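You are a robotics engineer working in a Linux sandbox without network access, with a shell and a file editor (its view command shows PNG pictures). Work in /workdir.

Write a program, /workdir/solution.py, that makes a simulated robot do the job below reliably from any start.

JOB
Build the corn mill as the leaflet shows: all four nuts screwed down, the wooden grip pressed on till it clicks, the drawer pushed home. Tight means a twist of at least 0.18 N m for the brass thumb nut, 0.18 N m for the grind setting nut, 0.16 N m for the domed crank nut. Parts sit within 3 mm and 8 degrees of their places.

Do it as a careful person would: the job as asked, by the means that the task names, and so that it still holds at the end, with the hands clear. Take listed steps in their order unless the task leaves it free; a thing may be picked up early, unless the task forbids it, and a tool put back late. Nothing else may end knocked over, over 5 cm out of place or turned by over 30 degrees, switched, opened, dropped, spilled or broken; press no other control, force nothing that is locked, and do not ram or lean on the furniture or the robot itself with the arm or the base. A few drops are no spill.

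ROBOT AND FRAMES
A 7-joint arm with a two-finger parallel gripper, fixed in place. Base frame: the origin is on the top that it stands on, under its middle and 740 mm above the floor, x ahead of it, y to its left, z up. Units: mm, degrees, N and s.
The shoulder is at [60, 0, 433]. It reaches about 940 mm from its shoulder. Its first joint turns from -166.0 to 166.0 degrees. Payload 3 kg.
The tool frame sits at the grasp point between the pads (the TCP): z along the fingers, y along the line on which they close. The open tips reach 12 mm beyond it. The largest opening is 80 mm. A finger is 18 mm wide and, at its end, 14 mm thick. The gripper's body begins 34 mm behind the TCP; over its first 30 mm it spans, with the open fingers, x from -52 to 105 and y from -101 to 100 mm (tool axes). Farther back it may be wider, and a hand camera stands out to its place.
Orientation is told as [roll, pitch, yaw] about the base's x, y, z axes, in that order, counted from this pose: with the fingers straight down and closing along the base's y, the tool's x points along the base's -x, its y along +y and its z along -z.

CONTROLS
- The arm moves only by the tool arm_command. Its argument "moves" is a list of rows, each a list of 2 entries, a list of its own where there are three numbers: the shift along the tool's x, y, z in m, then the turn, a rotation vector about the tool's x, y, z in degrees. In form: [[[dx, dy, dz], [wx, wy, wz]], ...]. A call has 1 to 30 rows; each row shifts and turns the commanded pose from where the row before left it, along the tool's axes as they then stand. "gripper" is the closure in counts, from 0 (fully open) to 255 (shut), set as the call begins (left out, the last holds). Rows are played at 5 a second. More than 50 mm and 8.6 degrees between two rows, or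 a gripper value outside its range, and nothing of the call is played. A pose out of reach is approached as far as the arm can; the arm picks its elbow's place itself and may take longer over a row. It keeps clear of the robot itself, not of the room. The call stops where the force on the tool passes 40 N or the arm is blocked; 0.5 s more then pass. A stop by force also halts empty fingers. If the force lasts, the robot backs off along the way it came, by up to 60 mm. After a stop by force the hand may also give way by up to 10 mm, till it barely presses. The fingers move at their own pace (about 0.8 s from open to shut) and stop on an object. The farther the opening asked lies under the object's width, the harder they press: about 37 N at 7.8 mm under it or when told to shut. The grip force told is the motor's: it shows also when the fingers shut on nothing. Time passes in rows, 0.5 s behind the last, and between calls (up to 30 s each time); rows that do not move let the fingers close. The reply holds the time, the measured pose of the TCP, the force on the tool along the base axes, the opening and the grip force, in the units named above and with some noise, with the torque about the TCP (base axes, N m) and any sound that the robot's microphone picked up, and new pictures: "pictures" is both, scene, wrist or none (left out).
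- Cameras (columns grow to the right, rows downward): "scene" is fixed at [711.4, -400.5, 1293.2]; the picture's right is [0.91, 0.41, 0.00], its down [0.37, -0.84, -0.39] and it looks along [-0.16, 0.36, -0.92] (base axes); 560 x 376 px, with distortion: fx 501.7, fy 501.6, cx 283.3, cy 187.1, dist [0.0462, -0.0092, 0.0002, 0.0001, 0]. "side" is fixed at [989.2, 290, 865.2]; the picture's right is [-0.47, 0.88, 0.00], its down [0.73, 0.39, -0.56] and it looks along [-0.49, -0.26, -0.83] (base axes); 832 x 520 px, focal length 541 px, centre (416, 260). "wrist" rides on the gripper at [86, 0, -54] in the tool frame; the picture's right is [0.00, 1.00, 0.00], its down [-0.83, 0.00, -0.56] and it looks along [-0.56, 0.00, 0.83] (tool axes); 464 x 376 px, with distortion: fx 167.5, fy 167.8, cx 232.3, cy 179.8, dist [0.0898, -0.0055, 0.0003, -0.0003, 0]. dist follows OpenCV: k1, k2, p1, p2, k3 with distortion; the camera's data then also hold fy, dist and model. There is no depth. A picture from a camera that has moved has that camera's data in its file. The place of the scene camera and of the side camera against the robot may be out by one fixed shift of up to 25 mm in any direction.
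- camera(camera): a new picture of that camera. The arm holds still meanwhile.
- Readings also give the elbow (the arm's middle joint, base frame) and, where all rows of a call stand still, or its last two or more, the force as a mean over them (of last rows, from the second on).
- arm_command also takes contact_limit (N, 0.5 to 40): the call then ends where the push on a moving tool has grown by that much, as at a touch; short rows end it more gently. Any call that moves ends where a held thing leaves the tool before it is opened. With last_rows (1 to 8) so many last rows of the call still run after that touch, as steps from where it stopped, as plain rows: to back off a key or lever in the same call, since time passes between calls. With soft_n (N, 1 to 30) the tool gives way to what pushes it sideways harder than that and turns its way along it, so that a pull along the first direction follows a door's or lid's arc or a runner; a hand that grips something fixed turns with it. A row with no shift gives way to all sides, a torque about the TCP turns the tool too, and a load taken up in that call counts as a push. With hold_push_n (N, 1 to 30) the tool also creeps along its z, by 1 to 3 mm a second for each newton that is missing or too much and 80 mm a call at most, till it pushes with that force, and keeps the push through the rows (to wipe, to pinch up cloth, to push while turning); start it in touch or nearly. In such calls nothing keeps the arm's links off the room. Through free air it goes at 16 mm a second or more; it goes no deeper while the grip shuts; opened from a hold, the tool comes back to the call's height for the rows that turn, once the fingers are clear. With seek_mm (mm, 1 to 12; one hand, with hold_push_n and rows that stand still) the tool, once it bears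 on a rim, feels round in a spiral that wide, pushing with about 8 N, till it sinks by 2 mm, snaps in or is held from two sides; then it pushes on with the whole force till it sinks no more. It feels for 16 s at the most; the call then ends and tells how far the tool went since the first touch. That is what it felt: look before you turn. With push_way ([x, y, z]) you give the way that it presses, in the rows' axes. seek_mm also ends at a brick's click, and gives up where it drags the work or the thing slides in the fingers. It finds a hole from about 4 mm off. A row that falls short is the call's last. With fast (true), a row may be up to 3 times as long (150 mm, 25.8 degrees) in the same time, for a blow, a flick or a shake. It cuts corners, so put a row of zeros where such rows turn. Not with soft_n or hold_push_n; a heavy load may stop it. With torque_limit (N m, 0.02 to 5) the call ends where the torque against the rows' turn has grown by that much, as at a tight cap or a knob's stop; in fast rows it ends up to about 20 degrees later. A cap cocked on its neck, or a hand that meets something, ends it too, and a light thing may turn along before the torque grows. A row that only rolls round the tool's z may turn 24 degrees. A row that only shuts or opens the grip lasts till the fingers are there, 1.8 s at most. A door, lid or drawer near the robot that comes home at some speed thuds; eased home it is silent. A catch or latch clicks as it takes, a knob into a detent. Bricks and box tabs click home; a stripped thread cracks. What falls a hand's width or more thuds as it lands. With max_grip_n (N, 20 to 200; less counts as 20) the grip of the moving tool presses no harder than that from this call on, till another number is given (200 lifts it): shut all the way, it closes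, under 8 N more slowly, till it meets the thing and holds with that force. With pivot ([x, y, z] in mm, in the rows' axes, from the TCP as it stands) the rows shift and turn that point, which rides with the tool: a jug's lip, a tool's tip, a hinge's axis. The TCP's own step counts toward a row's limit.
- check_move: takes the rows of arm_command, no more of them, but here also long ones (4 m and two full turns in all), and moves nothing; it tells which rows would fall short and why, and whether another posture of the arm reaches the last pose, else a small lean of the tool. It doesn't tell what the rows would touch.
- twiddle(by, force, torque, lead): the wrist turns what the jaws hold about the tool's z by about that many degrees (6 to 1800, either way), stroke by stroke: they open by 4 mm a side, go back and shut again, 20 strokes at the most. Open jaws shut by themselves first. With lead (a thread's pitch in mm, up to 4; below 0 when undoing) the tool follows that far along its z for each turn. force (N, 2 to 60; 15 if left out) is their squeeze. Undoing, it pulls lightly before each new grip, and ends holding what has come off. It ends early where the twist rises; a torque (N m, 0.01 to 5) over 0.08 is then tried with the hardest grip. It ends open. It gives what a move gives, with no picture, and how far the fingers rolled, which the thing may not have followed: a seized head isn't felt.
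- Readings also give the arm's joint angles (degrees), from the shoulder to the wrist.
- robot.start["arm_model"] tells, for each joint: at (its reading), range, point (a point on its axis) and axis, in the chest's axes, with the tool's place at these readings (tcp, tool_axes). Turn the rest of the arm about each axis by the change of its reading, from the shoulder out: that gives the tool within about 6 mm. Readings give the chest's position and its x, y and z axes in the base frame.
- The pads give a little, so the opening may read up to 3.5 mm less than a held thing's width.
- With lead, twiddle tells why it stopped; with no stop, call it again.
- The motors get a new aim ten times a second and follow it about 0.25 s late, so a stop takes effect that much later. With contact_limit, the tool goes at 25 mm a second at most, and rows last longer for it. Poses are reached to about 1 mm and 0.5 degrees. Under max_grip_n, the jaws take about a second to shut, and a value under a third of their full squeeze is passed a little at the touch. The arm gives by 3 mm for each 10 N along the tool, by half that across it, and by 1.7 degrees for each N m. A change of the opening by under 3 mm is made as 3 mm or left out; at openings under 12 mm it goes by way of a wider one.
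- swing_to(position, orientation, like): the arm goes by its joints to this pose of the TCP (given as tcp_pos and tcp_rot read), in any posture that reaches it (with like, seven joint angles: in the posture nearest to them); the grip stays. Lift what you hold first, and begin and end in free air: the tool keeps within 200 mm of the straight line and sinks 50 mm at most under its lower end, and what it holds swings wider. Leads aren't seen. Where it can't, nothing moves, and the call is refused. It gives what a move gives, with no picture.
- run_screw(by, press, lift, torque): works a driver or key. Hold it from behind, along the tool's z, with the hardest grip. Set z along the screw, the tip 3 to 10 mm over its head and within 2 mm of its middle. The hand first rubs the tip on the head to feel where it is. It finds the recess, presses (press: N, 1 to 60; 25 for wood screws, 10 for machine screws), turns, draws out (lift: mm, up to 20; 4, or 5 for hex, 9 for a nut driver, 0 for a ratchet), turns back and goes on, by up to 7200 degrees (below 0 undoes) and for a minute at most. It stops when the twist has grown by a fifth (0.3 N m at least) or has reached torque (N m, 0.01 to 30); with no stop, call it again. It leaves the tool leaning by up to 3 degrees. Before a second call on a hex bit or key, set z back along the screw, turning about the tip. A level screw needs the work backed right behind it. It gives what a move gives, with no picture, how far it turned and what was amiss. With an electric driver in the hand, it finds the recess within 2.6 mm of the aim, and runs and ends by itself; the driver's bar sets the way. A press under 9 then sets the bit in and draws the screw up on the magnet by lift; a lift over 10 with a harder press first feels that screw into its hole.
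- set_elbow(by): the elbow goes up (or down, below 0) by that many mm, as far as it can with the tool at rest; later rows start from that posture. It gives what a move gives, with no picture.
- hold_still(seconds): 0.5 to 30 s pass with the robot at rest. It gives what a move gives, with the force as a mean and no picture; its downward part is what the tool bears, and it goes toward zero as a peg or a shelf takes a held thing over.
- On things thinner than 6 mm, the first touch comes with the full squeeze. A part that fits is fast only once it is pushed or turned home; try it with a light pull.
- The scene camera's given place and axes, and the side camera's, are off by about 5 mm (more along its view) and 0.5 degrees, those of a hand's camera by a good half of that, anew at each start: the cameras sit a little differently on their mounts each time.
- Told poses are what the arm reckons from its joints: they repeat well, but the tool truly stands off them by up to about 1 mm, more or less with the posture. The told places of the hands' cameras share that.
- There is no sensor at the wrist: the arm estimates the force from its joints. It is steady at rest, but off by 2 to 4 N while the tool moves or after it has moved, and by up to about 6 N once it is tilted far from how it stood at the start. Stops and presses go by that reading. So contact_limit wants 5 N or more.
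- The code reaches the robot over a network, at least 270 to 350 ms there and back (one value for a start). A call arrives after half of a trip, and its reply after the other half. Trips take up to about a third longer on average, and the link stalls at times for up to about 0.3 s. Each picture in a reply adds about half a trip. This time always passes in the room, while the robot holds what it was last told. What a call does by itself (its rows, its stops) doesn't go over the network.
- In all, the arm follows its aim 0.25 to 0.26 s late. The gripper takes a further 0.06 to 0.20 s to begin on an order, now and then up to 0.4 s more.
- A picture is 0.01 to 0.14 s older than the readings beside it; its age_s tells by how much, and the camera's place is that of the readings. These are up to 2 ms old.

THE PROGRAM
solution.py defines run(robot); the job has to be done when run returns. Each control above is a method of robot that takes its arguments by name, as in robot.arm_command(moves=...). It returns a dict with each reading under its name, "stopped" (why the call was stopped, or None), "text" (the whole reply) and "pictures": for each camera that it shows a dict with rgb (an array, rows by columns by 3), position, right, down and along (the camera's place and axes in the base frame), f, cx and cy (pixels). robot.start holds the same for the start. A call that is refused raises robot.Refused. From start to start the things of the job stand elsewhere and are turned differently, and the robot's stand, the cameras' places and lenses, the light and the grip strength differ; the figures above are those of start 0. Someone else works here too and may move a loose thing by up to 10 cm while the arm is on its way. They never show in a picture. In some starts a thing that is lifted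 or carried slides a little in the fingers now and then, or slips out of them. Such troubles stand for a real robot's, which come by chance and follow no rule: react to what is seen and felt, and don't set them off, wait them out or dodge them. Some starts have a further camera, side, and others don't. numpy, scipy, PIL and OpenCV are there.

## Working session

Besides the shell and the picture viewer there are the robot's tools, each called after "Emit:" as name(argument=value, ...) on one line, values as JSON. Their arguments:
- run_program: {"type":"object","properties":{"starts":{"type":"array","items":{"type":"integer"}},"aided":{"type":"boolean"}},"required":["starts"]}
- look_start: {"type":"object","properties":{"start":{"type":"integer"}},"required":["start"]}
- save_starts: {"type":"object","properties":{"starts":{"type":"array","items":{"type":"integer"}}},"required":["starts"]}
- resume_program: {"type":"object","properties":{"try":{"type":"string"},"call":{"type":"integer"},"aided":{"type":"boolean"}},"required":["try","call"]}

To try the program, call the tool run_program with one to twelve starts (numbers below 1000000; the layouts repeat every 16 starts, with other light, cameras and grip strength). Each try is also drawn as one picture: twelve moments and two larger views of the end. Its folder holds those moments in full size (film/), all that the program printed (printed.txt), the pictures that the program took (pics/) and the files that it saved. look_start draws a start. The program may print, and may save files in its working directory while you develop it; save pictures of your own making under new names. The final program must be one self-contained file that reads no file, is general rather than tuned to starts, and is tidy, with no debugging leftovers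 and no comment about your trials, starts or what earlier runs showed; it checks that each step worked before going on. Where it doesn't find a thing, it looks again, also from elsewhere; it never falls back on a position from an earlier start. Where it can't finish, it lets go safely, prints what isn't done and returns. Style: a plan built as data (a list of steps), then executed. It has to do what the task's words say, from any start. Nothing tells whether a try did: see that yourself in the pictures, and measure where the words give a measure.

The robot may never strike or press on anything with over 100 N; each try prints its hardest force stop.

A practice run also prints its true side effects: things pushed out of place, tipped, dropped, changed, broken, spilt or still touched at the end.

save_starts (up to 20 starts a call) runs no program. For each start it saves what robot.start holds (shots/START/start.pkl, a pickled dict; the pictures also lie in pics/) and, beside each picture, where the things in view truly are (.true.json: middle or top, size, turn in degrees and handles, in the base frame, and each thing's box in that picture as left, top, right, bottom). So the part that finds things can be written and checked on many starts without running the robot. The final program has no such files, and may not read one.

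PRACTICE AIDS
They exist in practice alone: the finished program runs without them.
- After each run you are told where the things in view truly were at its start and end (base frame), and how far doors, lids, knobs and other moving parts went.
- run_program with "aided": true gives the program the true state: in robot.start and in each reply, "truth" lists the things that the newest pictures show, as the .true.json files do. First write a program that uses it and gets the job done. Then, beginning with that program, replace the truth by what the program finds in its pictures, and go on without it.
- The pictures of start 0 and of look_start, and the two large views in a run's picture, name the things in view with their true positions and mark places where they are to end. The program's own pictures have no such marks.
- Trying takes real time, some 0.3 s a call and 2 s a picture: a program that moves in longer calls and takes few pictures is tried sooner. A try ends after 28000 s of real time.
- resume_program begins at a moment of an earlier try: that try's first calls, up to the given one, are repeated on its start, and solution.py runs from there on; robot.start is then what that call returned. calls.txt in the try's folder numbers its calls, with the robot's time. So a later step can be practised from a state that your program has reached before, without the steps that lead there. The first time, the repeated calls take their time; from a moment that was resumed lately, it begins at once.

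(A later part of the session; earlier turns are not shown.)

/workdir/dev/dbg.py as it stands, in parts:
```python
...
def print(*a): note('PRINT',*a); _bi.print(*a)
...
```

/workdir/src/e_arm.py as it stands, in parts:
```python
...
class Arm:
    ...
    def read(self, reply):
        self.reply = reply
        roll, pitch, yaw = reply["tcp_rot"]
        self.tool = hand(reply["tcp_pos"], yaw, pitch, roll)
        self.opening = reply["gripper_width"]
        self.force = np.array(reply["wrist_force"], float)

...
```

Emit:
run_program(starts=[0,1,2,3,4,10,12,21,22,23,24,27], aided=true)

```text
start 0: the program ran to its end; ended at 452 s after 205 calls; force stops 0; side effects: none; picture: runs/017_start0/film.png
truly, at the start (base frame, mm): corn mill body middle [528.0, -86.0, 96.0], turned -165.0 degrees; meal drawer middle [835.0, 38.0, 31.0], turned -177.0 degrees; burr spring middle [332.0, -8.0, 16.0], turned -176.0 degrees; ring burr middle [709.0, 55.0, 20.0], turned -177.0 degrees; cone burr middle [341.0, -122.0, 35.0], turned -176.0 degrees; mill hopper middle [787.0, -96.0, 35.0], turned -177.0 degrees; mill crank middle [254.0, 51.0, 32.0], turned -176.0 degrees; brass thumb nut middle [262.0, -13.0, 16.0], turned -176.0 degrees; brass thumb nut middle [193.0, -19.0, 16.0], turned -176.0 degrees; grind setting nut middle [271.0, -118.0, 16.0], turned -176.0 degrees; domed crank nut middle [713.0, -15.0, 19.0], turned -177.0 degrees; wooden crank grip middle [201.0, -123.0, 27.0], turned -176.0 degrees
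truly, at the end (base frame, mm): corn mill body middle [528.0, -86.0, 96.0], turned -165.0 degrees; meal drawer middle [525.0, -70.0, 35.0], turned -165.0 degrees; burr spring middle [530.0, -90.0, 88.0], turned -157.0 degrees; ring burr middle [529.0, -91.0, 92.0], turned 134.0 degrees; cone burr middle [529.0, -90.0, 123.0], turned -161.0 degrees; mill hopper middle [718.0, -14.0, 29.0], turned 173.0 degrees; mill crank middle [254.0, 51.0, 32.0], turned -176.0 degrees; brass thumb nut middle [262.0, -13.0, 16.0], turned -176.0 degrees; brass thumb nut middle [193.0, -19.0, 16.0], turned -176.0 degrees; grind setting nut middle [271.0, -118.0, 16.0], turned -176.0 degrees; domed crank nut middle [713.0, -15.0, 19.0], turned -177.0 degrees; wooden crank grip middle [201.0, -123.0, 27.0], turned -176.0 degrees; mill hopper board middle [784.0, -26.0, 7.0], turned -177.0 degrees; corn mill leaflet middle [580.0, -315.0, 133.0], turned 180.0 degrees
put the hopper on its studs: the arm did not get there (stopped in row 4: the held thing left the tool; the commanded pose is now the measured one)
put the hopper on its studs: the hopper is not to be seen
put the hopper on its studs: the arm did not get there (out of reach)
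put the hopper on its studs: the hopper is not to be seen
Not done: put the hopper on its studs; set the first thumb nut on its stud; screw the first thumb nut down; set the second thumb nut on its stud; screw the second thumb nut down; set the grind nut on the spindle; screw the grind nut down; put the crank on the square; set the domed nut on the spindle; screw the domed nut down; straighten the crank; set the grip on the crank's pin; press the grip on

start 1: the program ran to its end; ended at 362 s after 163 calls; force stops 0; side effects: none; picture: runs/017_start1/film.png
truly, at the start (base frame, mm): corn mill body middle [603.0, -89.0, 96.0], turned -169.0 degrees; meal drawer middle [919.0, 18.0, 31.0], turned -180.0 degrees; burr spring middle [415.0, 3.0, 16.0], turned -179.0 degrees; ring burr middle [794.0, 40.0, 20.0], turned -180.0 degrees; cone burr middle [418.0, -111.0, 35.0], turned -179.0 degrees; mill hopper middle [864.0, -114.0, 35.0], turned -180.0 degrees; mill crank middle [340.0, 67.0, 32.0], turned -179.0 degrees; brass thumb nut middle [345.0, 2.0, 16.0], turned -179.0 degrees; brass thumb nut middle [275.0, 0.0, 16.0], turned -179.0 degrees; grind setting nut middle [348.0, -103.0, 16.0], turned -179.0 degrees; domed crank nut middle [794.0, -30.0, 19.0], turned -180.0 degrees; wooden crank grip middle [278.0, -105.0, 27.0], turned -179.0 degrees; corn mill leaflet middle [567.0, -315.0, 133.0], turned -178.0 degrees; green hose middle [127.0, -303.0, 12.0]; green hose plug middle [142.0, -165.0, 16.0], turned -75.0 degrees; green hose plug middle [104.0, -166.0, 16.0], turned -98.0 degrees
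truly, at the end (base frame, mm): corn mill body middle [603.0, -88.0, 96.0], turned -169.0 degrees; meal drawer middle [600.0, -72.0, 35.0], turned -169.0 degrees; burr spring middle [604.0, -93.0, 88.0], turned -162.0 degrees; ring burr middle [604.0, -93.0, 92.0], turned -170.0 degrees; cone burr middle [604.0, -94.0, 123.0], turned -174.0 degrees; mill hopper middle [599.0, -83.0, 136.0], turned -165.0 degrees; mill crank middle [340.0, 67.0, 32.0], turned -179.0 degrees; brass thumb nut middle [522.0, -109.0, 123.0], turned 164.0 degrees; brass thumb nut middle [275.0, 0.0, 16.0], turned -179.0 degrees; grind setting nut middle [348.0, -103.0, 16.0], turned -179.0 degrees; domed crank nut middle [794.0, -30.0, 19.0], turned -180.0 degrees; wooden crank grip middle [278.0, -105.0, 27.0], turned -179.0 degrees; corn mill leaflet middle [567.0, -315.0, 133.0], turned -178.0 degrees; mill crank board middle [346.0, -33.0, 9.0], turned -179.0 degrees
screw the first thumb nut down: the fingers met something on the way to the thumb nut
screw the first thumb nut down: the fingers met something on the way to the thumb nut
screw the first thumb nut down: the fingers met something on the way to the thumb nut
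screw the first thumb nut down: the fingers met something on the way to the thumb nut
Not done: screw the first thumb nut down; set the second thumb nut on its stud; screw the second thumb nut down; set the grind nut on the spindle; screw the grind nut down; put the crank on the square; set the domed nut on the spindle; screw the domed nut down; straighten the crank; set the grip on the crank's pin; press the grip on

start 2: the program ran to its end; ended at 1054 s after 477 calls; force stops 0; side effects: none; picture: runs/017_start2/film.png
truly, at the start (base frame, mm): corn mill body middle [223.0, -488.0, 96.0], turned 138.0 degrees; meal drawer middle [539.0, -621.0, 31.0], turned 141.0 degrees; burr spring middle [191.0, -274.0, 16.0], turned 133.0 degrees; ring burr middle [457.0, -524.0, 20.0], turned 141.0 degrees; cone burr middle [107.0, -352.0, 35.0], turned 133.0 degrees; mill hopper middle [413.0, -689.0, 35.0], turned 141.0 degrees; mill crank middle [188.0, -175.0, 32.0], turned 133.0 degrees; brass thumb nut middle [143.0, -222.0, 16.0], turned 133.0 degrees; brass thumb nut middle [95.0, -171.0, 16.0], turned 133.0 degrees; grind setting nut middle [66.0, -294.0, 16.0], turned 133.0 degrees; domed crank nut middle [412.0, -579.0, 19.0], turned 141.0 degrees; wooden crank grip middle [19.0, -243.0, 27.0], turned 133.0 degrees; mill crank board middle [118.0, -246.0, 9.0], turned 133.0 degrees; corn mill leaflet middle [88.0, -655.0, 133.0], turned 133.0 degrees
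truly, at the end (base frame, mm): corn mill body middle [225.0, -488.0, 96.0], turned 139.0 degrees; meal drawer middle [235.0, -475.0, 35.0], turned 139.0 degrees; burr spring middle [222.0, -492.0, 88.0], turned 117.0 degrees; ring burr middle [222.0, -492.0, 92.0], turned 79.0 degrees; cone burr middle [222.0, -491.0, 123.0], turned 123.0 degrees; mill hopper middle [222.0, -491.0, 125.0], turned 139.0 degrees; mill crank middle [188.0, -175.0, 32.0], turned 133.0 degrees; brass thumb nut middle [159.0, -438.0, 118.0], turned 54.0 degrees; brass thumb nut middle [285.0, -546.0, 117.0], turned 20.0 degrees; grind setting nut middle [222.0, -492.0, 157.0], turned 106.0 degrees; domed crank nut middle [412.0, -579.0, 19.0], turned 141.0 degrees; wooden crank grip middle [19.0, -243.0, 27.0], turned 133.0 degrees; corn mill leaflet middle [88.0, -655.0, 133.0], turned 133.0 degrees; mill hopper board middle [457.0, -635.0, 7.0], turned 141.0 degrees; mill crank board middle [118.0, -246.0, 9.0], turned 133.0 degrees
screw the grind nut down: the arm did not get there (out of reach)
screw the grind nut down: the arm did not get there (out of reach)
screw the grind nut down: the arm did not get there (out of reach)
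screw the grind nut down: the arm did not get there (out of reach)
Not done: screw the grind nut down; put the crank on the square; set the domed nut on the spindle; screw the domed nut down; straighten the crank; set the grip on the crank's pin; press the grip on

start 3: the program ran to its end; ended at 248 s after 112 calls; force stops 0; side effects: none; picture: runs/017_start3/film.png
truly, at the start (base frame, mm): corn mill body middle [211.0, -475.0, 96.0], turned 132.0 degrees; meal drawer middle [547.0, -658.0, 31.0], turned 119.0 degrees; burr spring middle [196.0, -267.0, 16.0], turned 134.0 degrees; ring burr middle [507.0, -537.0, 20.0], turned 119.0 degrees; cone burr middle [113.0, -347.0, 35.0], turned 134.0 degrees; mill hopper middle [405.0, -674.0, 35.0], turned 119.0 degrees; mill crank middle [193.0, -169.0, 32.0], turned 134.0 degrees; brass thumb nut middle [148.0, -217.0, 16.0], turned 134.0 degrees; brass thumb nut middle [100.0, -166.0, 16.0], turned 134.0 degrees; grind setting nut middle [72.0, -289.0, 16.0], turned 134.0 degrees; domed crank nut middle [446.0, -571.0, 19.0], turned 119.0 degrees; wooden crank grip middle [23.0, -238.0, 27.0], turned 134.0 degrees; mill crank board middle [122.0, -241.0, 9.0], turned 134.0 degrees; corn mill leaflet middle [103.0, -660.0, 133.0], turned 135.0 degrees
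truly, at the end (base frame, mm): corn mill body middle [211.0, -475.0, 96.0], turned 132.0 degrees; meal drawer middle [350.0, -362.0, 23.0], turned 133.0 degrees; burr spring middle [196.0, -267.0, 16.0], turned 134.0 degrees; ring burr middle [507.0, -537.0, 20.0], turned 119.0 degrees; cone burr middle [113.0, -347.0, 35.0], turned 134.0 degrees; mill hopper middle [405.0, -674.0, 35.0], turned 119.0 degrees; mill crank middle [193.0, -169.0, 32.0], turned 134.0 degrees; brass thumb nut middle [148.0, -217.0, 16.0], turned 134.0 degrees; brass thumb nut middle [100.0, -166.0, 16.0], turned 134.0 degrees; grind setting nut middle [72.0, -289.0, 16.0], turned 134.0 degrees; domed crank nut middle [446.0, -571.0, 19.0], turned 119.0 degrees; wooden crank grip middle [23.0, -238.0, 27.0], turned 134.0 degrees; mill hopper board middle [466.0, -640.0, 7.0], turned 119.0 degrees; mill crank board middle [122.0, -241.0, 9.0], turned 134.0 degrees
slide the drawer in: the arm did not get there (stopped in row 19: the held thing left the tool; the commanded pose is now the measured one)
slide the drawer in: the arm did not get there (stopped in row 8: the held thing left the tool; the commanded pose is now the measured one)
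slide the drawer in: the drawer is no longer where it was
slide the drawer in: the drawer is no longer where it was
Not done: slide the drawer in; push the drawer home; put the spring on the spindle; put the ring burr in its socket; put the cone burr on the spindle; put the hopper on its studs; set the first thumb nut on its stud; screw the first thumb nut down; set the second thumb nut on its stud; screw the second thumb nut down; set the grind nut on the spindle; screw the grind nut down; put the crank on the square; set the domed nut on the spindle; screw the domed nut down; straighten the crank; set the grip on the crank's pin; press the grip on

start 4: the program ran to its end; ended at 1116 s after 507 calls; force stops 0; side effects: none; picture: runs/017_start4/film.png
truly, at the start (base frame, mm): corn mill body middle [575.0, -122.0, 96.0], turned -175.0 degrees; meal drawer middle [895.0, -40.0, 31.0], turned 177.0 degrees; burr spring middle [389.0, -35.0, 16.0], turned 178.0 degrees; ring burr middle [772.0, -10.0, 20.0], turned 177.0 degrees; cone burr middle [386.0, -150.0, 35.0], turned 178.0 degrees; mill hopper middle [833.0, -169.0, 35.0], turned 177.0 degrees; mill crank middle [318.0, 32.0, 32.0], turned 178.0 degrees; brass thumb nut middle [319.0, -33.0, 16.0], turned 178.0 degrees; brass thumb nut middle [249.0, -31.0, 16.0], turned 178.0 degrees; grind setting nut middle [316.0, -138.0, 16.0], turned 178.0 degrees; domed crank nut middle [768.0, -80.0, 19.0], turned 177.0 degrees; wooden crank grip middle [246.0, -136.0, 27.0], turned 178.0 degrees; mill crank board middle [318.0, -68.0, 9.0], turned 178.0 degrees; corn mill leaflet middle [615.0, -380.0, 133.0], turned -179.0 degrees
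truly, at the end (base frame, mm): corn mill body middle [576.0, -121.0, 96.0], turned -174.0 degrees; meal drawer middle [574.0, -104.0, 35.0], turned -174.0 degrees; burr spring middle [576.0, -125.0, 88.0], turned -165.0 degrees; ring burr middle [576.0, -126.0, 92.0], turned -175.0 degrees; cone burr middle [577.0, -125.0, 123.0], turned 179.0 degrees; mill hopper middle [577.0, -125.0, 125.0], turned -174.0 degrees; mill crank middle [582.0, -176.0, 182.0], turned -84.0 degrees; brass thumb nut middle [494.0, -134.0, 117.0], turned 168.0 degrees; brass thumb nut middle [659.0, -117.0, 118.0], turned -171.0 degrees; grind setting nut middle [576.0, -126.0, 157.0], turned 152.0 degrees; domed crank nut middle [576.0, -126.0, 189.0], turned 24.0 degrees; wooden crank grip middle [587.0, -230.0, 197.0], turned -176.0 degrees; corn mill leaflet middle [615.0, -380.0, 133.0], turned -179.0 degrees; mill hopper board middle [837.0, -99.0, 7.0], turned 177.0 degrees
set the second thumb nut on its stud: the fingers met something on the way to the thumb nut

start 10: the program ran to its end; ended at 396 s after 164 calls; force stops 0; side effects: none; picture: runs/017_start10/film.png
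truly, at the start (base frame, mm): corn mill body middle [266.0, -453.0, 96.0], turned 119.0 degrees; meal drawer middle [580.0, -606.0, 31.0], turned 132.0 degrees; burr spring middle [201.0, -259.0, 16.0], turned 135.0 degrees; ring burr middle [514.0, -497.0, 20.0], turned 132.0 degrees; cone burr middle [120.0, -341.0, 35.0], turned 135.0 degrees; mill hopper middle [446.0, -653.0, 35.0], turned 132.0 degrees; mill crank middle [195.0, -161.0, 32.0], turned 135.0 degrees; brass thumb nut middle [151.0, -210.0, 16.0], turned 135.0 degrees; brass thumb nut middle [102.0, -160.0, 16.0], turned 135.0 degrees; grind setting nut middle [77.0, -284.0, 16.0], turned 135.0 degrees; domed crank nut middle [462.0, -544.0, 19.0], turned 132.0 degrees; wooden crank grip middle [28.0, -235.0, 27.0], turned 135.0 degrees; mill crank board middle [127.0, -235.0, 9.0], turned 135.0 degrees; mill hopper board middle [498.0, -606.0, 7.0], turned 132.0 degrees; corn mill leaflet middle [130.0, -685.0, 133.0], turned 137.0 degrees
truly, at the end (base frame, mm): corn mill body middle [266.0, -453.0, 96.0], turned 119.0 degrees; meal drawer middle [281.0, -444.0, 35.0], turned 120.0 degrees; burr spring middle [262.0, -455.0, 88.0], turned 126.0 degrees; ring burr middle [497.0, -381.0, 13.0], turned 12.0 degrees; cone burr middle [120.0, -341.0, 35.0], turned 135.0 degrees; mill hopper middle [446.0, -653.0, 35.0], turned 132.0 degrees; mill crank middle [195.0, -161.0, 32.0], turned 135.0 degrees; brass thumb nut middle [151.0, -210.0, 16.0], turned 135.0 degrees; brass thumb nut middle [102.0, -160.0, 16.0], turned 135.0 degrees; grind setting nut middle [77.0, -284.0, 16.0], turned 135.0 degrees; domed crank nut middle [462.0, -544.0, 19.0], turned 132.0 degrees; wooden crank grip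 middle [28.0, -235.0, 27.0], turned 135.0 degrees; mill hopper board middle [498.0, -606.0, 7.0], turned 132.0 degrees; mill crank board middle [127.0, -235.0, 9.0], turned 135.0 degrees; corn mill leaflet middle [130.0, -685.0, 133.0], turned 137.0 degrees
put the ring burr in its socket: the arm did not get there (stopped in row 6: the held thing left the tool; the commanded pose is now the measured one)
put the ring burr in its socket: the ring burr does not go down
put the ring burr in its socket: the ring burr does not go down
put the ring burr in its socket: the ring burr does not go down
! put the ring burr in its socket Trouble('the arm did not get there (stopped in row 7: the held thing left the tool; the commanded pose is now the measured one)')

start 12: the program ran to its end; ended at 598 s after 294 calls; force stops 0; side effects: none; picture: runs/017_start12/film.png
truly, at the start (base frame, mm): corn mill body middle [262.0, -520.0, 96.0], turned 147.0 degrees; meal drawer middle [552.0, -688.0, 31.0], turned 131.0 degrees; burr spring middle [205.0, -327.0, 16.0], turned 132.0 degrees; ring burr middle [488.0, -578.0, 20.0], turned 131.0 degrees; cone burr middle [119.0, -403.0, 35.0], turned 132.0 degrees; mill hopper middle [417.0, -733.0, 35.0], turned 131.0 degrees; mill crank middle [205.0, -229.0, 32.0], turned 132.0 degrees; brass thumb nut middle [158.0, -274.0, 16.0], turned 132.0 degrees; brass thumb nut middle [112.0, -222.0, 16.0], turned 132.0 degrees; grind setting nut middle [80.0, -344.0, 16.0], turned 132.0 degrees; domed crank nut middle [435.0, -624.0, 19.0], turned 131.0 degrees; wooden crank grip middle [33.0, -292.0, 27.0], turned 132.0 degrees; green hose middle [-215.0, -304.0, 12.0]; corn mill leaflet middle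 [112.0, -713.0, 133.0], turned 127.0 degrees
truly, at the end (base frame, mm): corn mill body middle [262.0, -519.0, 96.0], turned 147.0 degrees; meal drawer middle [271.0, -505.0, 35.0], turned 147.0 degrees; burr spring middle [259.0, -524.0, 88.0], turned 147.0 degrees; ring burr middle [259.0, -524.0, 92.0], turned 146.0 degrees; cone burr middle [260.0, -523.0, 123.0], turned 128.0 degrees; mill hopper middle [260.0, -523.0, 125.0], turned 147.0 degrees; mill crank middle [205.0, -229.0, 32.0], turned 132.0 degrees; brass thumb nut middle [190.0, -478.0, 117.0], turned 112.0 degrees; brass thumb nut middle [181.0, -264.0, 16.0], turned 129.0 degrees; grind setting nut middle [80.0, -344.0, 16.0], turned 132.0 degrees; domed crank nut middle [435.0, -624.0, 19.0], turned 131.0 degrees; wooden crank grip middle [33.0, -292.0, 27.0], turned 132.0 degrees; mill crank board middle [132.0, -298.0, 9.0], turned 132.0 degrees
set the second thumb nut on its stud: the arm cannot bring the thumb nut to its place
set the second thumb nut on its stud: the jaws did not get hold of the thumb nut
set the second thumb nut on its stud: the arm cannot bring the thumb nut to its place
set the second thumb nut on its stud: the arm cannot bring the thumb nut to its place
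Not done: set the second thumb nut on its stud; screw the second thumb nut down; set the grind nut on the spindle; screw the grind nut down; put the crank on the square; set the domed nut on the spindle; screw the domed nut down; straighten the crank; set the grip on the crank's pin; press the grip on

start 21: the program ran to its end; ended at 1185 s after 571 calls; force stops 0; side effects: none; picture: runs/017_start21/film.png
truly, at the start (base frame, mm): corn mill body middle [574.0, -125.0, 96.0], turned -177.0 degrees; meal drawer middle [907.0, 13.0, 31.0], turned -177.0 degrees; burr spring middle [412.0, -17.0, 16.0], turned 180.0 degrees; ring burr middle [781.0, 30.0, 20.0], turned -177.0 degrees; cone burr middle [412.0, -132.0, 35.0], turned 180.0 degrees; mill hopper middle [859.0, -121.0, 35.0], turned -177.0 degrees; mill crank middle [339.0, 49.0, 32.0], turned 180.0 degrees; brass thumb nut middle [342.0, -16.0, 16.0], turned 180.0 degrees; brass thumb nut middle [272.0, -16.0, 16.0], turned 180.0 degrees; grind setting nut middle [342.0, -121.0, 16.0], turned 180.0 degrees; domed crank nut middle [785.0, -40.0, 19.0], turned -177.0 degrees; wooden crank grip middle [272.0, -121.0, 27.0], turned 180.0 degrees; mill crank board middle [342.0, -51.0, 9.0], turned 180.0 degrees
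truly, at the end (base frame, mm): corn mill body middle [576.0, -124.0, 96.0], turned -177.0 degrees; meal drawer middle [575.0, -108.0, 35.0], turned -177.0 degrees; burr spring middle [576.0, -129.0, 88.0], turned -146.0 degrees; ring burr middle [576.0, -129.0, 92.0], turned 124.0 degrees; cone burr middle [575.0, -129.0, 123.0], turned 179.0 degrees; mill hopper middle [577.0, -129.0, 125.0], turned -177.0 degrees; mill crank middle [339.0, 49.0, 32.0], turned 180.0 degrees; brass thumb nut middle [493.0, -134.0, 117.0], turned 158.0 degrees; brass thumb nut middle [659.0, -124.0, 117.0], turned 174.0 degrees; grind setting nut middle [576.0, -129.0, 157.0], turned 165.0 degrees; domed crank nut middle [785.0, -40.0, 19.0], turned -177.0 degrees; wooden crank grip middle [272.0, -121.0, 27.0], turned 180.0 degrees; corn mill leaflet middle [549.0, -349.0, 133.0], turned 180.0 degrees; mill hopper board middle [856.0, -52.0, 7.0], turned -177.0 degrees; mill crank board middle [342.0, -51.0, 9.0], turned 180.0 degrees
screw the grind nut down: the arm did not get there (out of reach)
screw the grind nut down: the arm did not get there (out of reach)
screw the grind nut down: the arm did not get there (out of reach)
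screw the grind nut down: the arm did not get there (out of reach)
Not done: screw the grind nut down; put the crank on the square; set the domed nut on the spindle; screw the domed nut down; straighten the crank; set the grip on the crank's pin; press the grip on

start 22: the program ran to its end; ended at 525 s after 231 calls; force stops 0; side effects: none; picture: runs/017_start22/film.png
truly, at the start (base frame, mm): corn mill body middle [583.0, -113.0, 96.0], turned -174.0 degrees; meal drawer middle [896.0, 13.0, 31.0], turned -180.0 degrees; burr spring middle [397.0, -17.0, 16.0], turned -180.0 degrees; ring burr middle [771.0, 36.0, 20.0], turned -180.0 degrees; cone burr middle [397.0, -132.0, 35.0], turned -180.0 degrees; mill hopper middle [842.0, -119.0, 35.0], turned -180.0 degrees; mill crank middle [323.0, 48.0, 32.0], turned -180.0 degrees; brass thumb nut middle [327.0, -17.0, 16.0], turned -180.0 degrees; brass thumb nut middle [257.0, -18.0, 16.0], turned -180.0 degrees; grind setting nut middle [327.0, -122.0, 16.0], turned -180.0 degrees; domed crank nut middle [772.0, -34.0, 19.0], turned -180.0 degrees; wooden crank grip middle [257.0, -123.0, 27.0], turned -180.0 degrees; corn mill leaflet middle [544.0, -363.0, 133.0], turned -176.0 degrees; green hose middle [103.0, -318.0, 12.0]; green hose plug middle [120.0, -180.0, 16.0], turned -76.0 degrees
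truly, at the end (base frame, mm): corn mill body middle [583.0, -112.0, 96.0], turned -174.0 degrees; meal drawer middle [582.0, -96.0, 35.0], turned -175.0 degrees; burr spring middle [583.0, -117.0, 88.0], turned -165.0 degrees; ring burr middle [583.0, -117.0, 92.0], turned 125.0 degrees; cone burr middle [583.0, -118.0, 123.0], turned 179.0 degrees; mill hopper middle [584.0, -116.0, 125.0], turned -174.0 degrees; mill crank middle [323.0, 48.0, 32.0], turned -180.0 degrees; brass thumb nut middle [501.0, -125.0, 117.0], turned 168.0 degrees; brass thumb nut middle [666.0, -109.0, 123.0], turned -173.0 degrees; grind setting nut middle [327.0, -122.0, 16.0], turned -180.0 degrees; domed crank nut middle [772.0, -34.0, 19.0], turned -180.0 degrees; wooden crank grip middle [257.0, -123.0, 27.0], turned -180.0 degrees; mill hopper board middle [842.0, -49.0, 7.0], turned -180.0 degrees; corn mill leaflet middle [544.0, -363.0, 133.0], turned -176.0 degrees
screw the second thumb nut down: the arm did not get there (out of reach)
screw the second thumb nut down: the arm did not get there (out of reach)
screw the second thumb nut down: the arm did not get there (out of reach)
screw the second thumb nut down: the arm did not get there (out of reach)
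Not done: screw the second thumb nut down; set the grind nut on the spindle; screw the grind nut down; put the crank on the square; set the domed nut on the spindle; screw the domed nut down; straighten the crank; set the grip on the crank's pin; press the grip on

start 23: the program ran to its end; ended at 1130 s after 519 calls; force stops 0; side effects: none; picture: runs/017_start23/film.png
truly, at the start (base frame, mm): corn mill body middle [589.0, -146.0, 96.0], turned -178.0 degrees; meal drawer middle [918.0, -19.0, 31.0], turned 176.0 degrees; burr spring middle [412.0, -26.0, 16.0], turned 179.0 degrees; ring burr middle [795.0, 13.0, 20.0], turned 176.0 degrees; cone burr middle [410.0, -140.0, 35.0], turned 179.0 degrees; mill hopper middle [854.0, -146.0, 35.0], turned 176.0 degrees; mill crank middle [340.0, 41.0, 32.0], turned 179.0 degrees; brass thumb nut middle [342.0, -24.0, 16.0], turned 179.0 degrees; brass thumb nut middle [272.0, -22.0, 16.0], turned 179.0 degrees; grind setting nut middle [340.0, -129.0, 16.0], turned 179.0 degrees; domed crank nut middle [790.0, -57.0, 19.0], turned 176.0 degrees; wooden crank grip middle [270.0, -127.0, 27.0], turned 179.0 degrees; mill crank board middle [342.0, -59.0, 9.0], turned 179.0 degrees
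truly, at the end (base frame, mm): corn mill body middle [591.0, -145.0, 96.0], turned -177.0 degrees; meal drawer middle [591.0, -129.0, 35.0], turned -177.0 degrees; burr spring middle [591.0, -150.0, 88.0], turned -179.0 degrees; ring burr middle [591.0, -150.0, 92.0], turned 123.0 degrees; cone burr middle [591.0, -150.0, 123.0], turned 177.0 degrees; mill hopper middle [591.0, -150.0, 125.0], turned -177.0 degrees; mill crank middle [594.0, -201.0, 182.0], turned -88.0 degrees; brass thumb nut middle [508.0, -154.0, 117.0], turned 162.0 degrees; brass thumb nut middle [674.0, -146.0, 117.0], turned 160.0 degrees; grind setting nut middle [591.0, -150.0, 157.0], turned 148.0 degrees; domed crank nut middle [591.0, -150.0, 189.0], turned 108.0 degrees; wooden crank grip middle [596.0, -254.0, 197.0], turned -145.0 degrees; corn mill leaflet middle [631.0, -376.0, 133.0], turned -178.0 degrees

start 24: the program ran to its end; ended at 579 s after 266 calls; force stops 0; side effects: none; picture: runs/017_start24/film.png
truly, at the start (base frame, mm): corn mill body middle [579.0, -91.0, 96.0], turned -179.0 degrees; meal drawer middle [885.0, 31.0, 31.0], turned -176.0 degrees; burr spring middle [397.0, -7.0, 16.0], turned -176.0 degrees; ring burr middle [759.0, 46.0, 20.0], turned -176.0 degrees; cone burr middle [404.0, -122.0, 35.0], turned -176.0 degrees; mill hopper middle [839.0, -104.0, 35.0], turned -176.0 degrees; mill crank middle [319.0, 53.0, 32.0], turned -176.0 degrees; brass thumb nut middle [327.0, -12.0, 16.0], turned -176.0 degrees; brass thumb nut middle [257.0, -16.0, 16.0], turned -176.0 degrees; grind setting nut middle [333.0, -116.0, 16.0], turned -176.0 degrees; domed crank nut middle [764.0, -24.0, 19.0], turned -176.0 degrees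; wooden crank grip middle [264.0, -121.0, 27.0], turned -176.0 degrees; corn mill leaflet middle [562.0, -343.0, 133.0], turned -178.0 degrees; green hose middle [120.0, -324.0, 12.0]
truly, at the end (base frame, mm): corn mill body middle [579.0, -90.0, 96.0], turned -179.0 degrees; meal drawer middle [578.0, -74.0, 35.0], turned -179.0 degrees; burr spring middle [579.0, -95.0, 88.0], turned -170.0 degrees; ring burr middle [579.0, -96.0, 92.0], turned -179.0 degrees; cone burr middle [578.0, -96.0, 123.0], turned 176.0 degrees; mill hopper middle [578.0, -95.0, 125.0], turned -179.0 degrees; mill crank middle [319.0, 53.0, 32.0], turned -176.0 degrees; brass thumb nut middle [496.0, -97.0, 117.0], turned 164.0 degrees; brass thumb nut middle [662.0, -94.0, 123.0], turned -167.0 degrees; grind setting nut middle [333.0, -116.0, 16.0], turned -176.0 degrees; domed crank nut middle [764.0, -24.0, 19.0], turned -176.0 degrees; wooden crank grip middle [264.0, -121.0, 27.0], turned -176.0 degrees; corn mill leaflet middle [562.0, -343.0, 133.0], turned -178.0 degrees; mill hopper board middle [834.0, -34.0, 7.0], turned -176.0 degrees
set the first thumb nut on its stud: the arm did not get there (stopped in row 9: the held thing left the tool; the commanded pose is now the measured one)
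set the first thumb nut on its stud: the arm did not get there (stopped in row 8: the held thing left the tool; the commanded pose is now the measured one)
screw the second thumb nut down: the arm did not get there (out of reach)
screw the second thumb nut down: the arm did not get there (out of reach)
screw the second thumb nut down: the arm did not get there (out of reach)
screw the second thumb nut down: the arm did not get there (out of reach)
Not done: screw the second thumb nut down; set the grind nut on the spindle; screw the grind nut down; put the crank on the square; set the domed nut on the spindle; screw the domed nut down; straighten the crank; set the grip on the crank's pin; press the grip on

start 27: the program ran to its end; ended at 286 s after 114 calls; force stops 0; side effects: none; picture: runs/017_start27/film.png
truly, at the start (base frame, mm): corn mill body middle [596.0, -126.0, 96.0], turned 177.0 degrees; meal drawer middle [902.0, -5.0, 31.0], turned -180.0 degrees; burr spring middle [402.0, -34.0, 16.0], turned -180.0 degrees; ring burr middle [777.0, 17.0, 20.0], turned -180.0 degrees; cone burr middle [402.0, -149.0, 35.0], turned -180.0 degrees; mill hopper middle [847.0, -137.0, 35.0], turned -180.0 degrees; mill crank middle [328.0, 31.0, 32.0], turned -180.0 degrees; brass thumb nut middle [332.0, -34.0, 16.0], turned -180.0 degrees; brass thumb nut middle [262.0, -35.0, 16.0], turned -180.0 degrees; grind setting nut middle [332.0, -139.0, 16.0], turned -180.0 degrees; domed crank nut middle [777.0, -53.0, 19.0], turned -180.0 degrees; wooden crank grip middle [262.0, -140.0, 27.0], turned -180.0 degrees; corn mill leaflet middle [633.0, -379.0, 133.0], turned -172.0 degrees; mill crank board middle [332.0, -69.0, 9.0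], turned -180.0 degrees; green hose plug middle [124.0, -196.0, 16.0], turned -76.0 degrees
truly, at the end (base frame, mm): corn mill body middle [596.0, -126.0, 96.0], turned 177.0 degrees; meal drawer middle [597.0, -110.0, 35.0], turned 177.0 degrees; burr spring middle [596.0, -131.0, 88.0], turned -177.0 degrees; ring burr middle [749.0, 35.0, 20.0], turned 180.0 degrees; cone burr middle [402.0, -149.0, 35.0], turned -180.0 degrees; mill hopper middle [847.0, -137.0, 35.0], turned -180.0 degrees; mill crank middle [328.0, 31.0, 32.0], turned -180.0 degrees; brass thumb nut middle [332.0, -34.0, 16.0], turned -180.0 degrees; brass thumb nut middle [262.0, -35.0, 16.0], turned -180.0 degrees; grind setting nut middle [332.0, -139.0, 16.0], turned -180.0 degrees; domed crank nut middle [777.0, -53.0, 19.0], turned -180.0 degrees; wooden crank grip middle [262.0, -140.0, 27.0], turned -180.0 degrees; mill hopper board middle [847.0, -67.0, 7.0], turned -180.0 degrees; black hose plug middle [1070.0, -192.0, 16.0], turned -126.0 degrees; corn mill leaflet middle [633.0, -379.0, 133.0], turned -172.0 degrees
put the ring burr in its socket: the ring burr does not go down
put the ring burr in its socket: the ring burr does not go down
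! put the ring burr in its socket Trouble('the arm did not get there (stopped in row 18: the held thing left the tool; the commanded pose is now the measured one)')
```

```bash
cd /workdir; grep -h -i -E "crack|click|sound|thud" runs/017*/log.txt | sort | uniq -c; for r in 4 23 21 12 2 22 24; do echo "--- $r"; grep -E "^(swing|tight|LADDER|TWIST)" runs/017_start$r/log.txt | tr '\n' ';' | cut -c1-900; echo; done
```

```text
      4      > heard: thud
--- 4
swing 233 105;tight after 5.833333333333333;LADDER 1;TWIST -0.09 [0.0,0.23,0.23] -0.08;TWIST -0.14 [-0.12,0.05,0.23] -0.13;TWIST -0.08 [0.03,-0.14,0.23] 0.0;swing 4 55;tight after 4.583333333333333;LADDER 1;TWIST -0.06 [0.05,-0.07,-0.05] -0.06;TWIST -0.02 [-0.03,-0.07,-0.07] -0.1;TWIST -0.07 [-0.08,-0.06,-0.01] -0.04;swing 1 270;tight after 6.0;LADDER 1;TWIST -0.1 [0.37,0.36,0.11] 0.0;TWIST -0.18 [0.52,0.49,0.33] -0.04;TWIST 0.29 [0.78,0.47,0.53] -0.13;swing 1 270;tight after 6.0;LADDER 1;TWIST -0.01 [0.09,0.02,-0.01] -0.08;TWIST -0.14 [-0.05,-0.04,-0.01] -0.11;TWIST -0.03 [0.18,-0.05,0.12] 0.02;

--- 23
swing 230 100;tight after 5.833333333333333;LADDER 1;TWIST 0.12 [0.35,0.37,0.44] 0.17;TWIST 0.11 [0.19,0.22,0.56] 0.19;TWIST 0.12 [0.18,0.1,0.28] 0.11;swing 5 55;tight after 6.416666666666667;LADDER 1;TWIST 0.38 [0.5,0.38,0.38] 0.11;TWIST 0.35 [0.57,0.29,0.23] 0.14;TWIST 0.42 [0.65,0.65,0.42] 0.18;swing 2 270;tight after 6.0;LADDER 1;TWIST 0.22 [0.07,0.44,0.44] 0.24;TWIST 0.41 [0.56,0.58,0.57] 0.06;TWIST 0.23 [0.97,0.71,1.09] 0.1;swing 2 270;tight after 6.0;LADDER 1;TWIST 0.17 [0.25,0.22,0.34] 0.3;TWIST 0.26 [0.27,0.17,0.14] 0.16;TWIST 0.2 [0.27,0.18,0.19] 0.16;

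--- 21
swing 235 105;tight after 6.125;LADDER 1;TWIST 0.01 [0.38,0.04,-0.06] -0.14;TWIST 0.22 [0.2,0.08,0.1] -0.02;TWIST 0.25 [0.07,0.34,0.07] 0.06;swing 5 55;tight after 7.180555555555555;LADDER 1;TWIST 0.1 [-0.07,0.07,0.06] -0.04;TWIST 0.06 [0.16,0.16,0.17] -0.01;TWIST 0.17 [0.32,0.11,0.17] 0.03;swing 3 270;tight after 6.75;LADDER 1;TWIST 0.08 [-0.03,0.12,-0.41] -0.01;TWIST -0.34 [0.18,-0.13,0.09] 0.1;TWIST 0.24 [-0.43,-0.34,-0.43] -0.03;swing 2 270;tight after 5.25;LADDER 1;TWIST 0.03 [-0.03,-0.12,0.03] 0.0;TWIST -0.07 [0.35,0.16,0.04] -0.15;TWIST 0.11 [-0.11,-0.39,-0.23] -0.09;swing 2 270;tight after 5.25;LADDER 1;TWIST 0.23 [0.03,-0.23,-0.07] 0.01;TWIST -0.28 [0.57,-0.23,0.39] 0.02;TWIST 0.33 [-0.3,-0.02,-0.14] 0.01;swing 2 270;tight after 5.25;LADDER 1;TWIST 0.37 [-0.27,-0.23,0.11] 0.06;TWIST -0.28 [0.01,-0.21,0.16] -0.01;TWIST -0.16 [0.3,-0.02,-0.25] -0.01;

--- 12
swing 233 105;tight after 5.833333333333333;LADDER 0;

--- 2
swing 234 105;tight after 4.958333333333333;LADDER 2;swing 354 45;tight after 6.25;LADDER 2;swing 349 270;tight after 5.25;LADDER 2;swing 349 270;tight after 5.25;LADDER 2;swing 349 270;tight after 5.25;LADDER 2;swing 349 270;tight after 5.25;LADDER 2;

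--- 22
swing 234 105;tight after 6.416666666666667;LADDER 2;swing 4 55;swing 4 55;swing 4 55;swing 4 55;

--- 24
swing 231 105;tight after 5.833333333333333;LADDER 1;TWIST -0.16 [0.18,0.27,0.35] -0.02;TWIST -0.15 [-0.04,0.14,0.2] -0.16;TWIST -0.13 [-0.05,0.13,0.36] -0.04;swing 10 60;swing 10 60;swing 10 60;swing 10 60;
```

```bash
cd /workdir && cat > dev/s.py <<'EOF'
# s.py run step [n] : compact stroke listing
import sys,re
L=open(f'/workdir/runs/{sys.argv[1]}/log.txt').read().split('\n== '); T=[x for x in L if x.startswith(sys.argv[2]+' ')][0].split('\n')
out=[]
for l in T:
    m=re.match(r'#(\d+) (\w+) (.*?) ?t(\d+) p(\S+) r\[.*?,.*?,(\S+)\] F(\S+) M(\S+) w(\S+) g(\S+) j7 (\S+) ez\S+(.*)',l)
    if m: out.append(f"#{m[1]} {m[2]} {m[3].replace('gripper=','g').replace('torque_limit','tl')} t{m[4]} y{m[6]} F{m[7]} M{m[8]} w{m[9]} g{m[10]} j{m[11]}{m[12]}")
    elif l.startswith('     >') and out: out[-1]+=' |'+l[7:60]
    elif not l.startswith(('landed','#')): out.append(l[:110])
a,b=map(int,(sys.argv[3] if len(sys.argv)>3 else '0:999').split(':')); print('\n'.join(out[a:b]))
EOF
python3 dev/s.py 017_start4 8 3:9;  python3 dev/s.py 017_start4 8 40:75
```

```text
sight mill 0.45 [2.1,0.2,0.0,0.0,0.0,0.2] TRUE[1.2,0.9,0.0] y-0
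#141 arm11 contact_limit=8 t306 y57.7 F[0.4,0.2,0.2] M-0.15 w33.3 g0.2 j-115 N z115 y-178
#142 arm6 g255 tl=0.25 t309 y-47.3 F[2.6,1.4,0.5] M-0.14 w25.8 g30.9 j-17 N z115 y76
#143 arm6 g148 t311 y58.1 F[-1.6,-0.4,0.8] M-0.16 w34.0 g0.1 j-115 N z115 y76
#144 arm6 g255 tl=0.25 t314 y-47.3 F[2.4,1.9,0.9] M-0.19 w25.2 g31.1 j-17 N z115 y-31
#145 arm6 g148 t316 y57.9 F[-1.0,0.6,-0.2] M-0.02 w33.3 g0.1 j-115 N z115 y-31
#177 arm6 g148 t399 y58.1 F[0.2,-0.8,-0.5] M-0.07 w33.7 g0.0 j-116 N z110 y85
#178 arm6 g255 tl=0.25 t401 y-47.4 F[-2.9,4.4,0.3] M-0.14 w25.2 g31.0 j-18 N z110 y-20
#179 arm6 g148 t404 y58.2 F[0.0,0.2,-0.3] M-0.05 w33.3 g0.1 j-116 N z110 y-20
#180 arm6 g255 tl=0.25 t406 y-47.5 F[-2.6,5.6,1.3] M0.04 w24.8 g30.4 j-18 N z109 y-125
#181 arm6 g148 t409 y58.0 F[-2.1,-0.2,0.5] M-0.07 w33.7 g0.0 j-116 N z109 y-125
#182 arm6 g255 tl=0.25 t411 y-6.9 F[-1.4,0.3,1.7] M-0.12 w25.2 g31.0 j-56 N z109 y-179 |stopped in row 6: the torque grew by the amount asked
#183 arm1 g148 t413 y-6.9 F[-0.5,-1.4,0.4] M-0.19 w34.0 g0.0 j-56 N z109 y-179
#184 arm11  t416 y57.9 F[0.3,-0.3,1.8] M-0.18 w34.0 g0.0 j-116 N z109 y-179
tight after 5.833333333333333
LADDER 1
#185 arm4  t418 y42.7 F[-0.2,-1.2,0.6] M-0.1 w34.0 g0.2 j-102 N z109 y-179
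#186 arm4 g255 t420 y42.8 F[0.2,-1.7,0.5] M-0.09 w24.8 g31.0 j-103 N z109 y-179
#187 arm4  t421 y38.9 F[-0.8,-1.2,-0.4] M0.0 w24.8 g31.2 j-99 N z109 y177
#188 arm4  t423 y35.0 F[-2.2,-0.1,1.1] M0.23 w24.8 g30.7 j-95 N z109 y173
#189 arm4  t425 y31.1 F[-2.3,0.1,0.5] M0.23 w24.8 g30.9 j-92 N z109 y169
#190 arm4 g148 t426 y30.5 F[-1.4,-0.3,0.2] M-0.08 w33.7 g0.1 j-91 N z109 y169
TWIST -0.09 [0.0,0.23,0.23] -0.08
#191 arm3  t428 y42.7 F[-0.6,-0.4,0.9] M-0.05 w33.7 g0.1 j-102 N z109 y169
#192 arm4 g255 t430 y42.5 F[0.4,-0.9,1.5] M-0.14 w25.2 g31.1 j-102 N z109 y169
#193 arm4  t431 y38.9 F[-0.2,-0.7,0.4] M-0.12 w24.8 g31.3 j-99 N z109 y169
#194 arm4  t433 y34.9 F[-2.4,0.0,2.8] M0.05 w24.5 g30.8 j-95 N z109 y169
#195 arm4  t434 y31.1 F[-1.7,-0.4,0.6] M0.23 w24.5 g31.1 j-92 N z109 y168
#196 arm4 g148 t436 y30.7 F[-1.5,-1.3,0.3] M-0.13 w33.7 g0.0 j-91 N z109 y168
TWIST -0.14 [-0.12,0.05,0.23] -0.13
#197 arm3  t438 y42.6 F[-1.1,-1.3,-0.6] M-0.18 w33.7 g0.0 j-103 N z109 y168
#198 arm4 g255 t440 y42.6 F[-2.6,0.6,-0.5] M-0.08 w25.2 g30.8 j-103 N z109 y168
#199 arm4  t441 y39.0 F[-5.6,1.8,1.0] M0.03 w25.2 g31.0 j-99 N z109 y167
#200 arm4  t443 y35.1 F[-4.6,1.9,1.9] M-0.14 w24.8 g30.5 j-96 N z109 y167
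#201 arm4  t445 y31.2 F[-4.9,1.1,2.1] M0.23 w24.8 g30.7 j-92 N z109 y167
#202 arm4 g148 t446 y30.6 F[-1.7,-1.4,1.1] M0.0 w33.7 g0.3 j-92 N z109 y167
TWIST -0.08 [0.03,-0.14,0.23] 0.0
#203 arm3  t448 y42.8 F[0.0,-0.6,0.8] M-0.08 w33.7 g0.0 j-102 N z109 y167
#204 arm3  t449 y42.7 F[-0.5,-0.1,-0.5] M-0.08 w33.7 g0.1 j-95 N z109 y167
#205 arm7 g0 t452 y42.8 F[0.9,-1.4,1.1] M-0.09 w79.9 g0.0 j-87 N z109 y167
sight mill 0.47 [-1.2,-0.5,0.0,0.0,0.0,-0.3] TRUE[-0.9,0.2,0.0] y0
```

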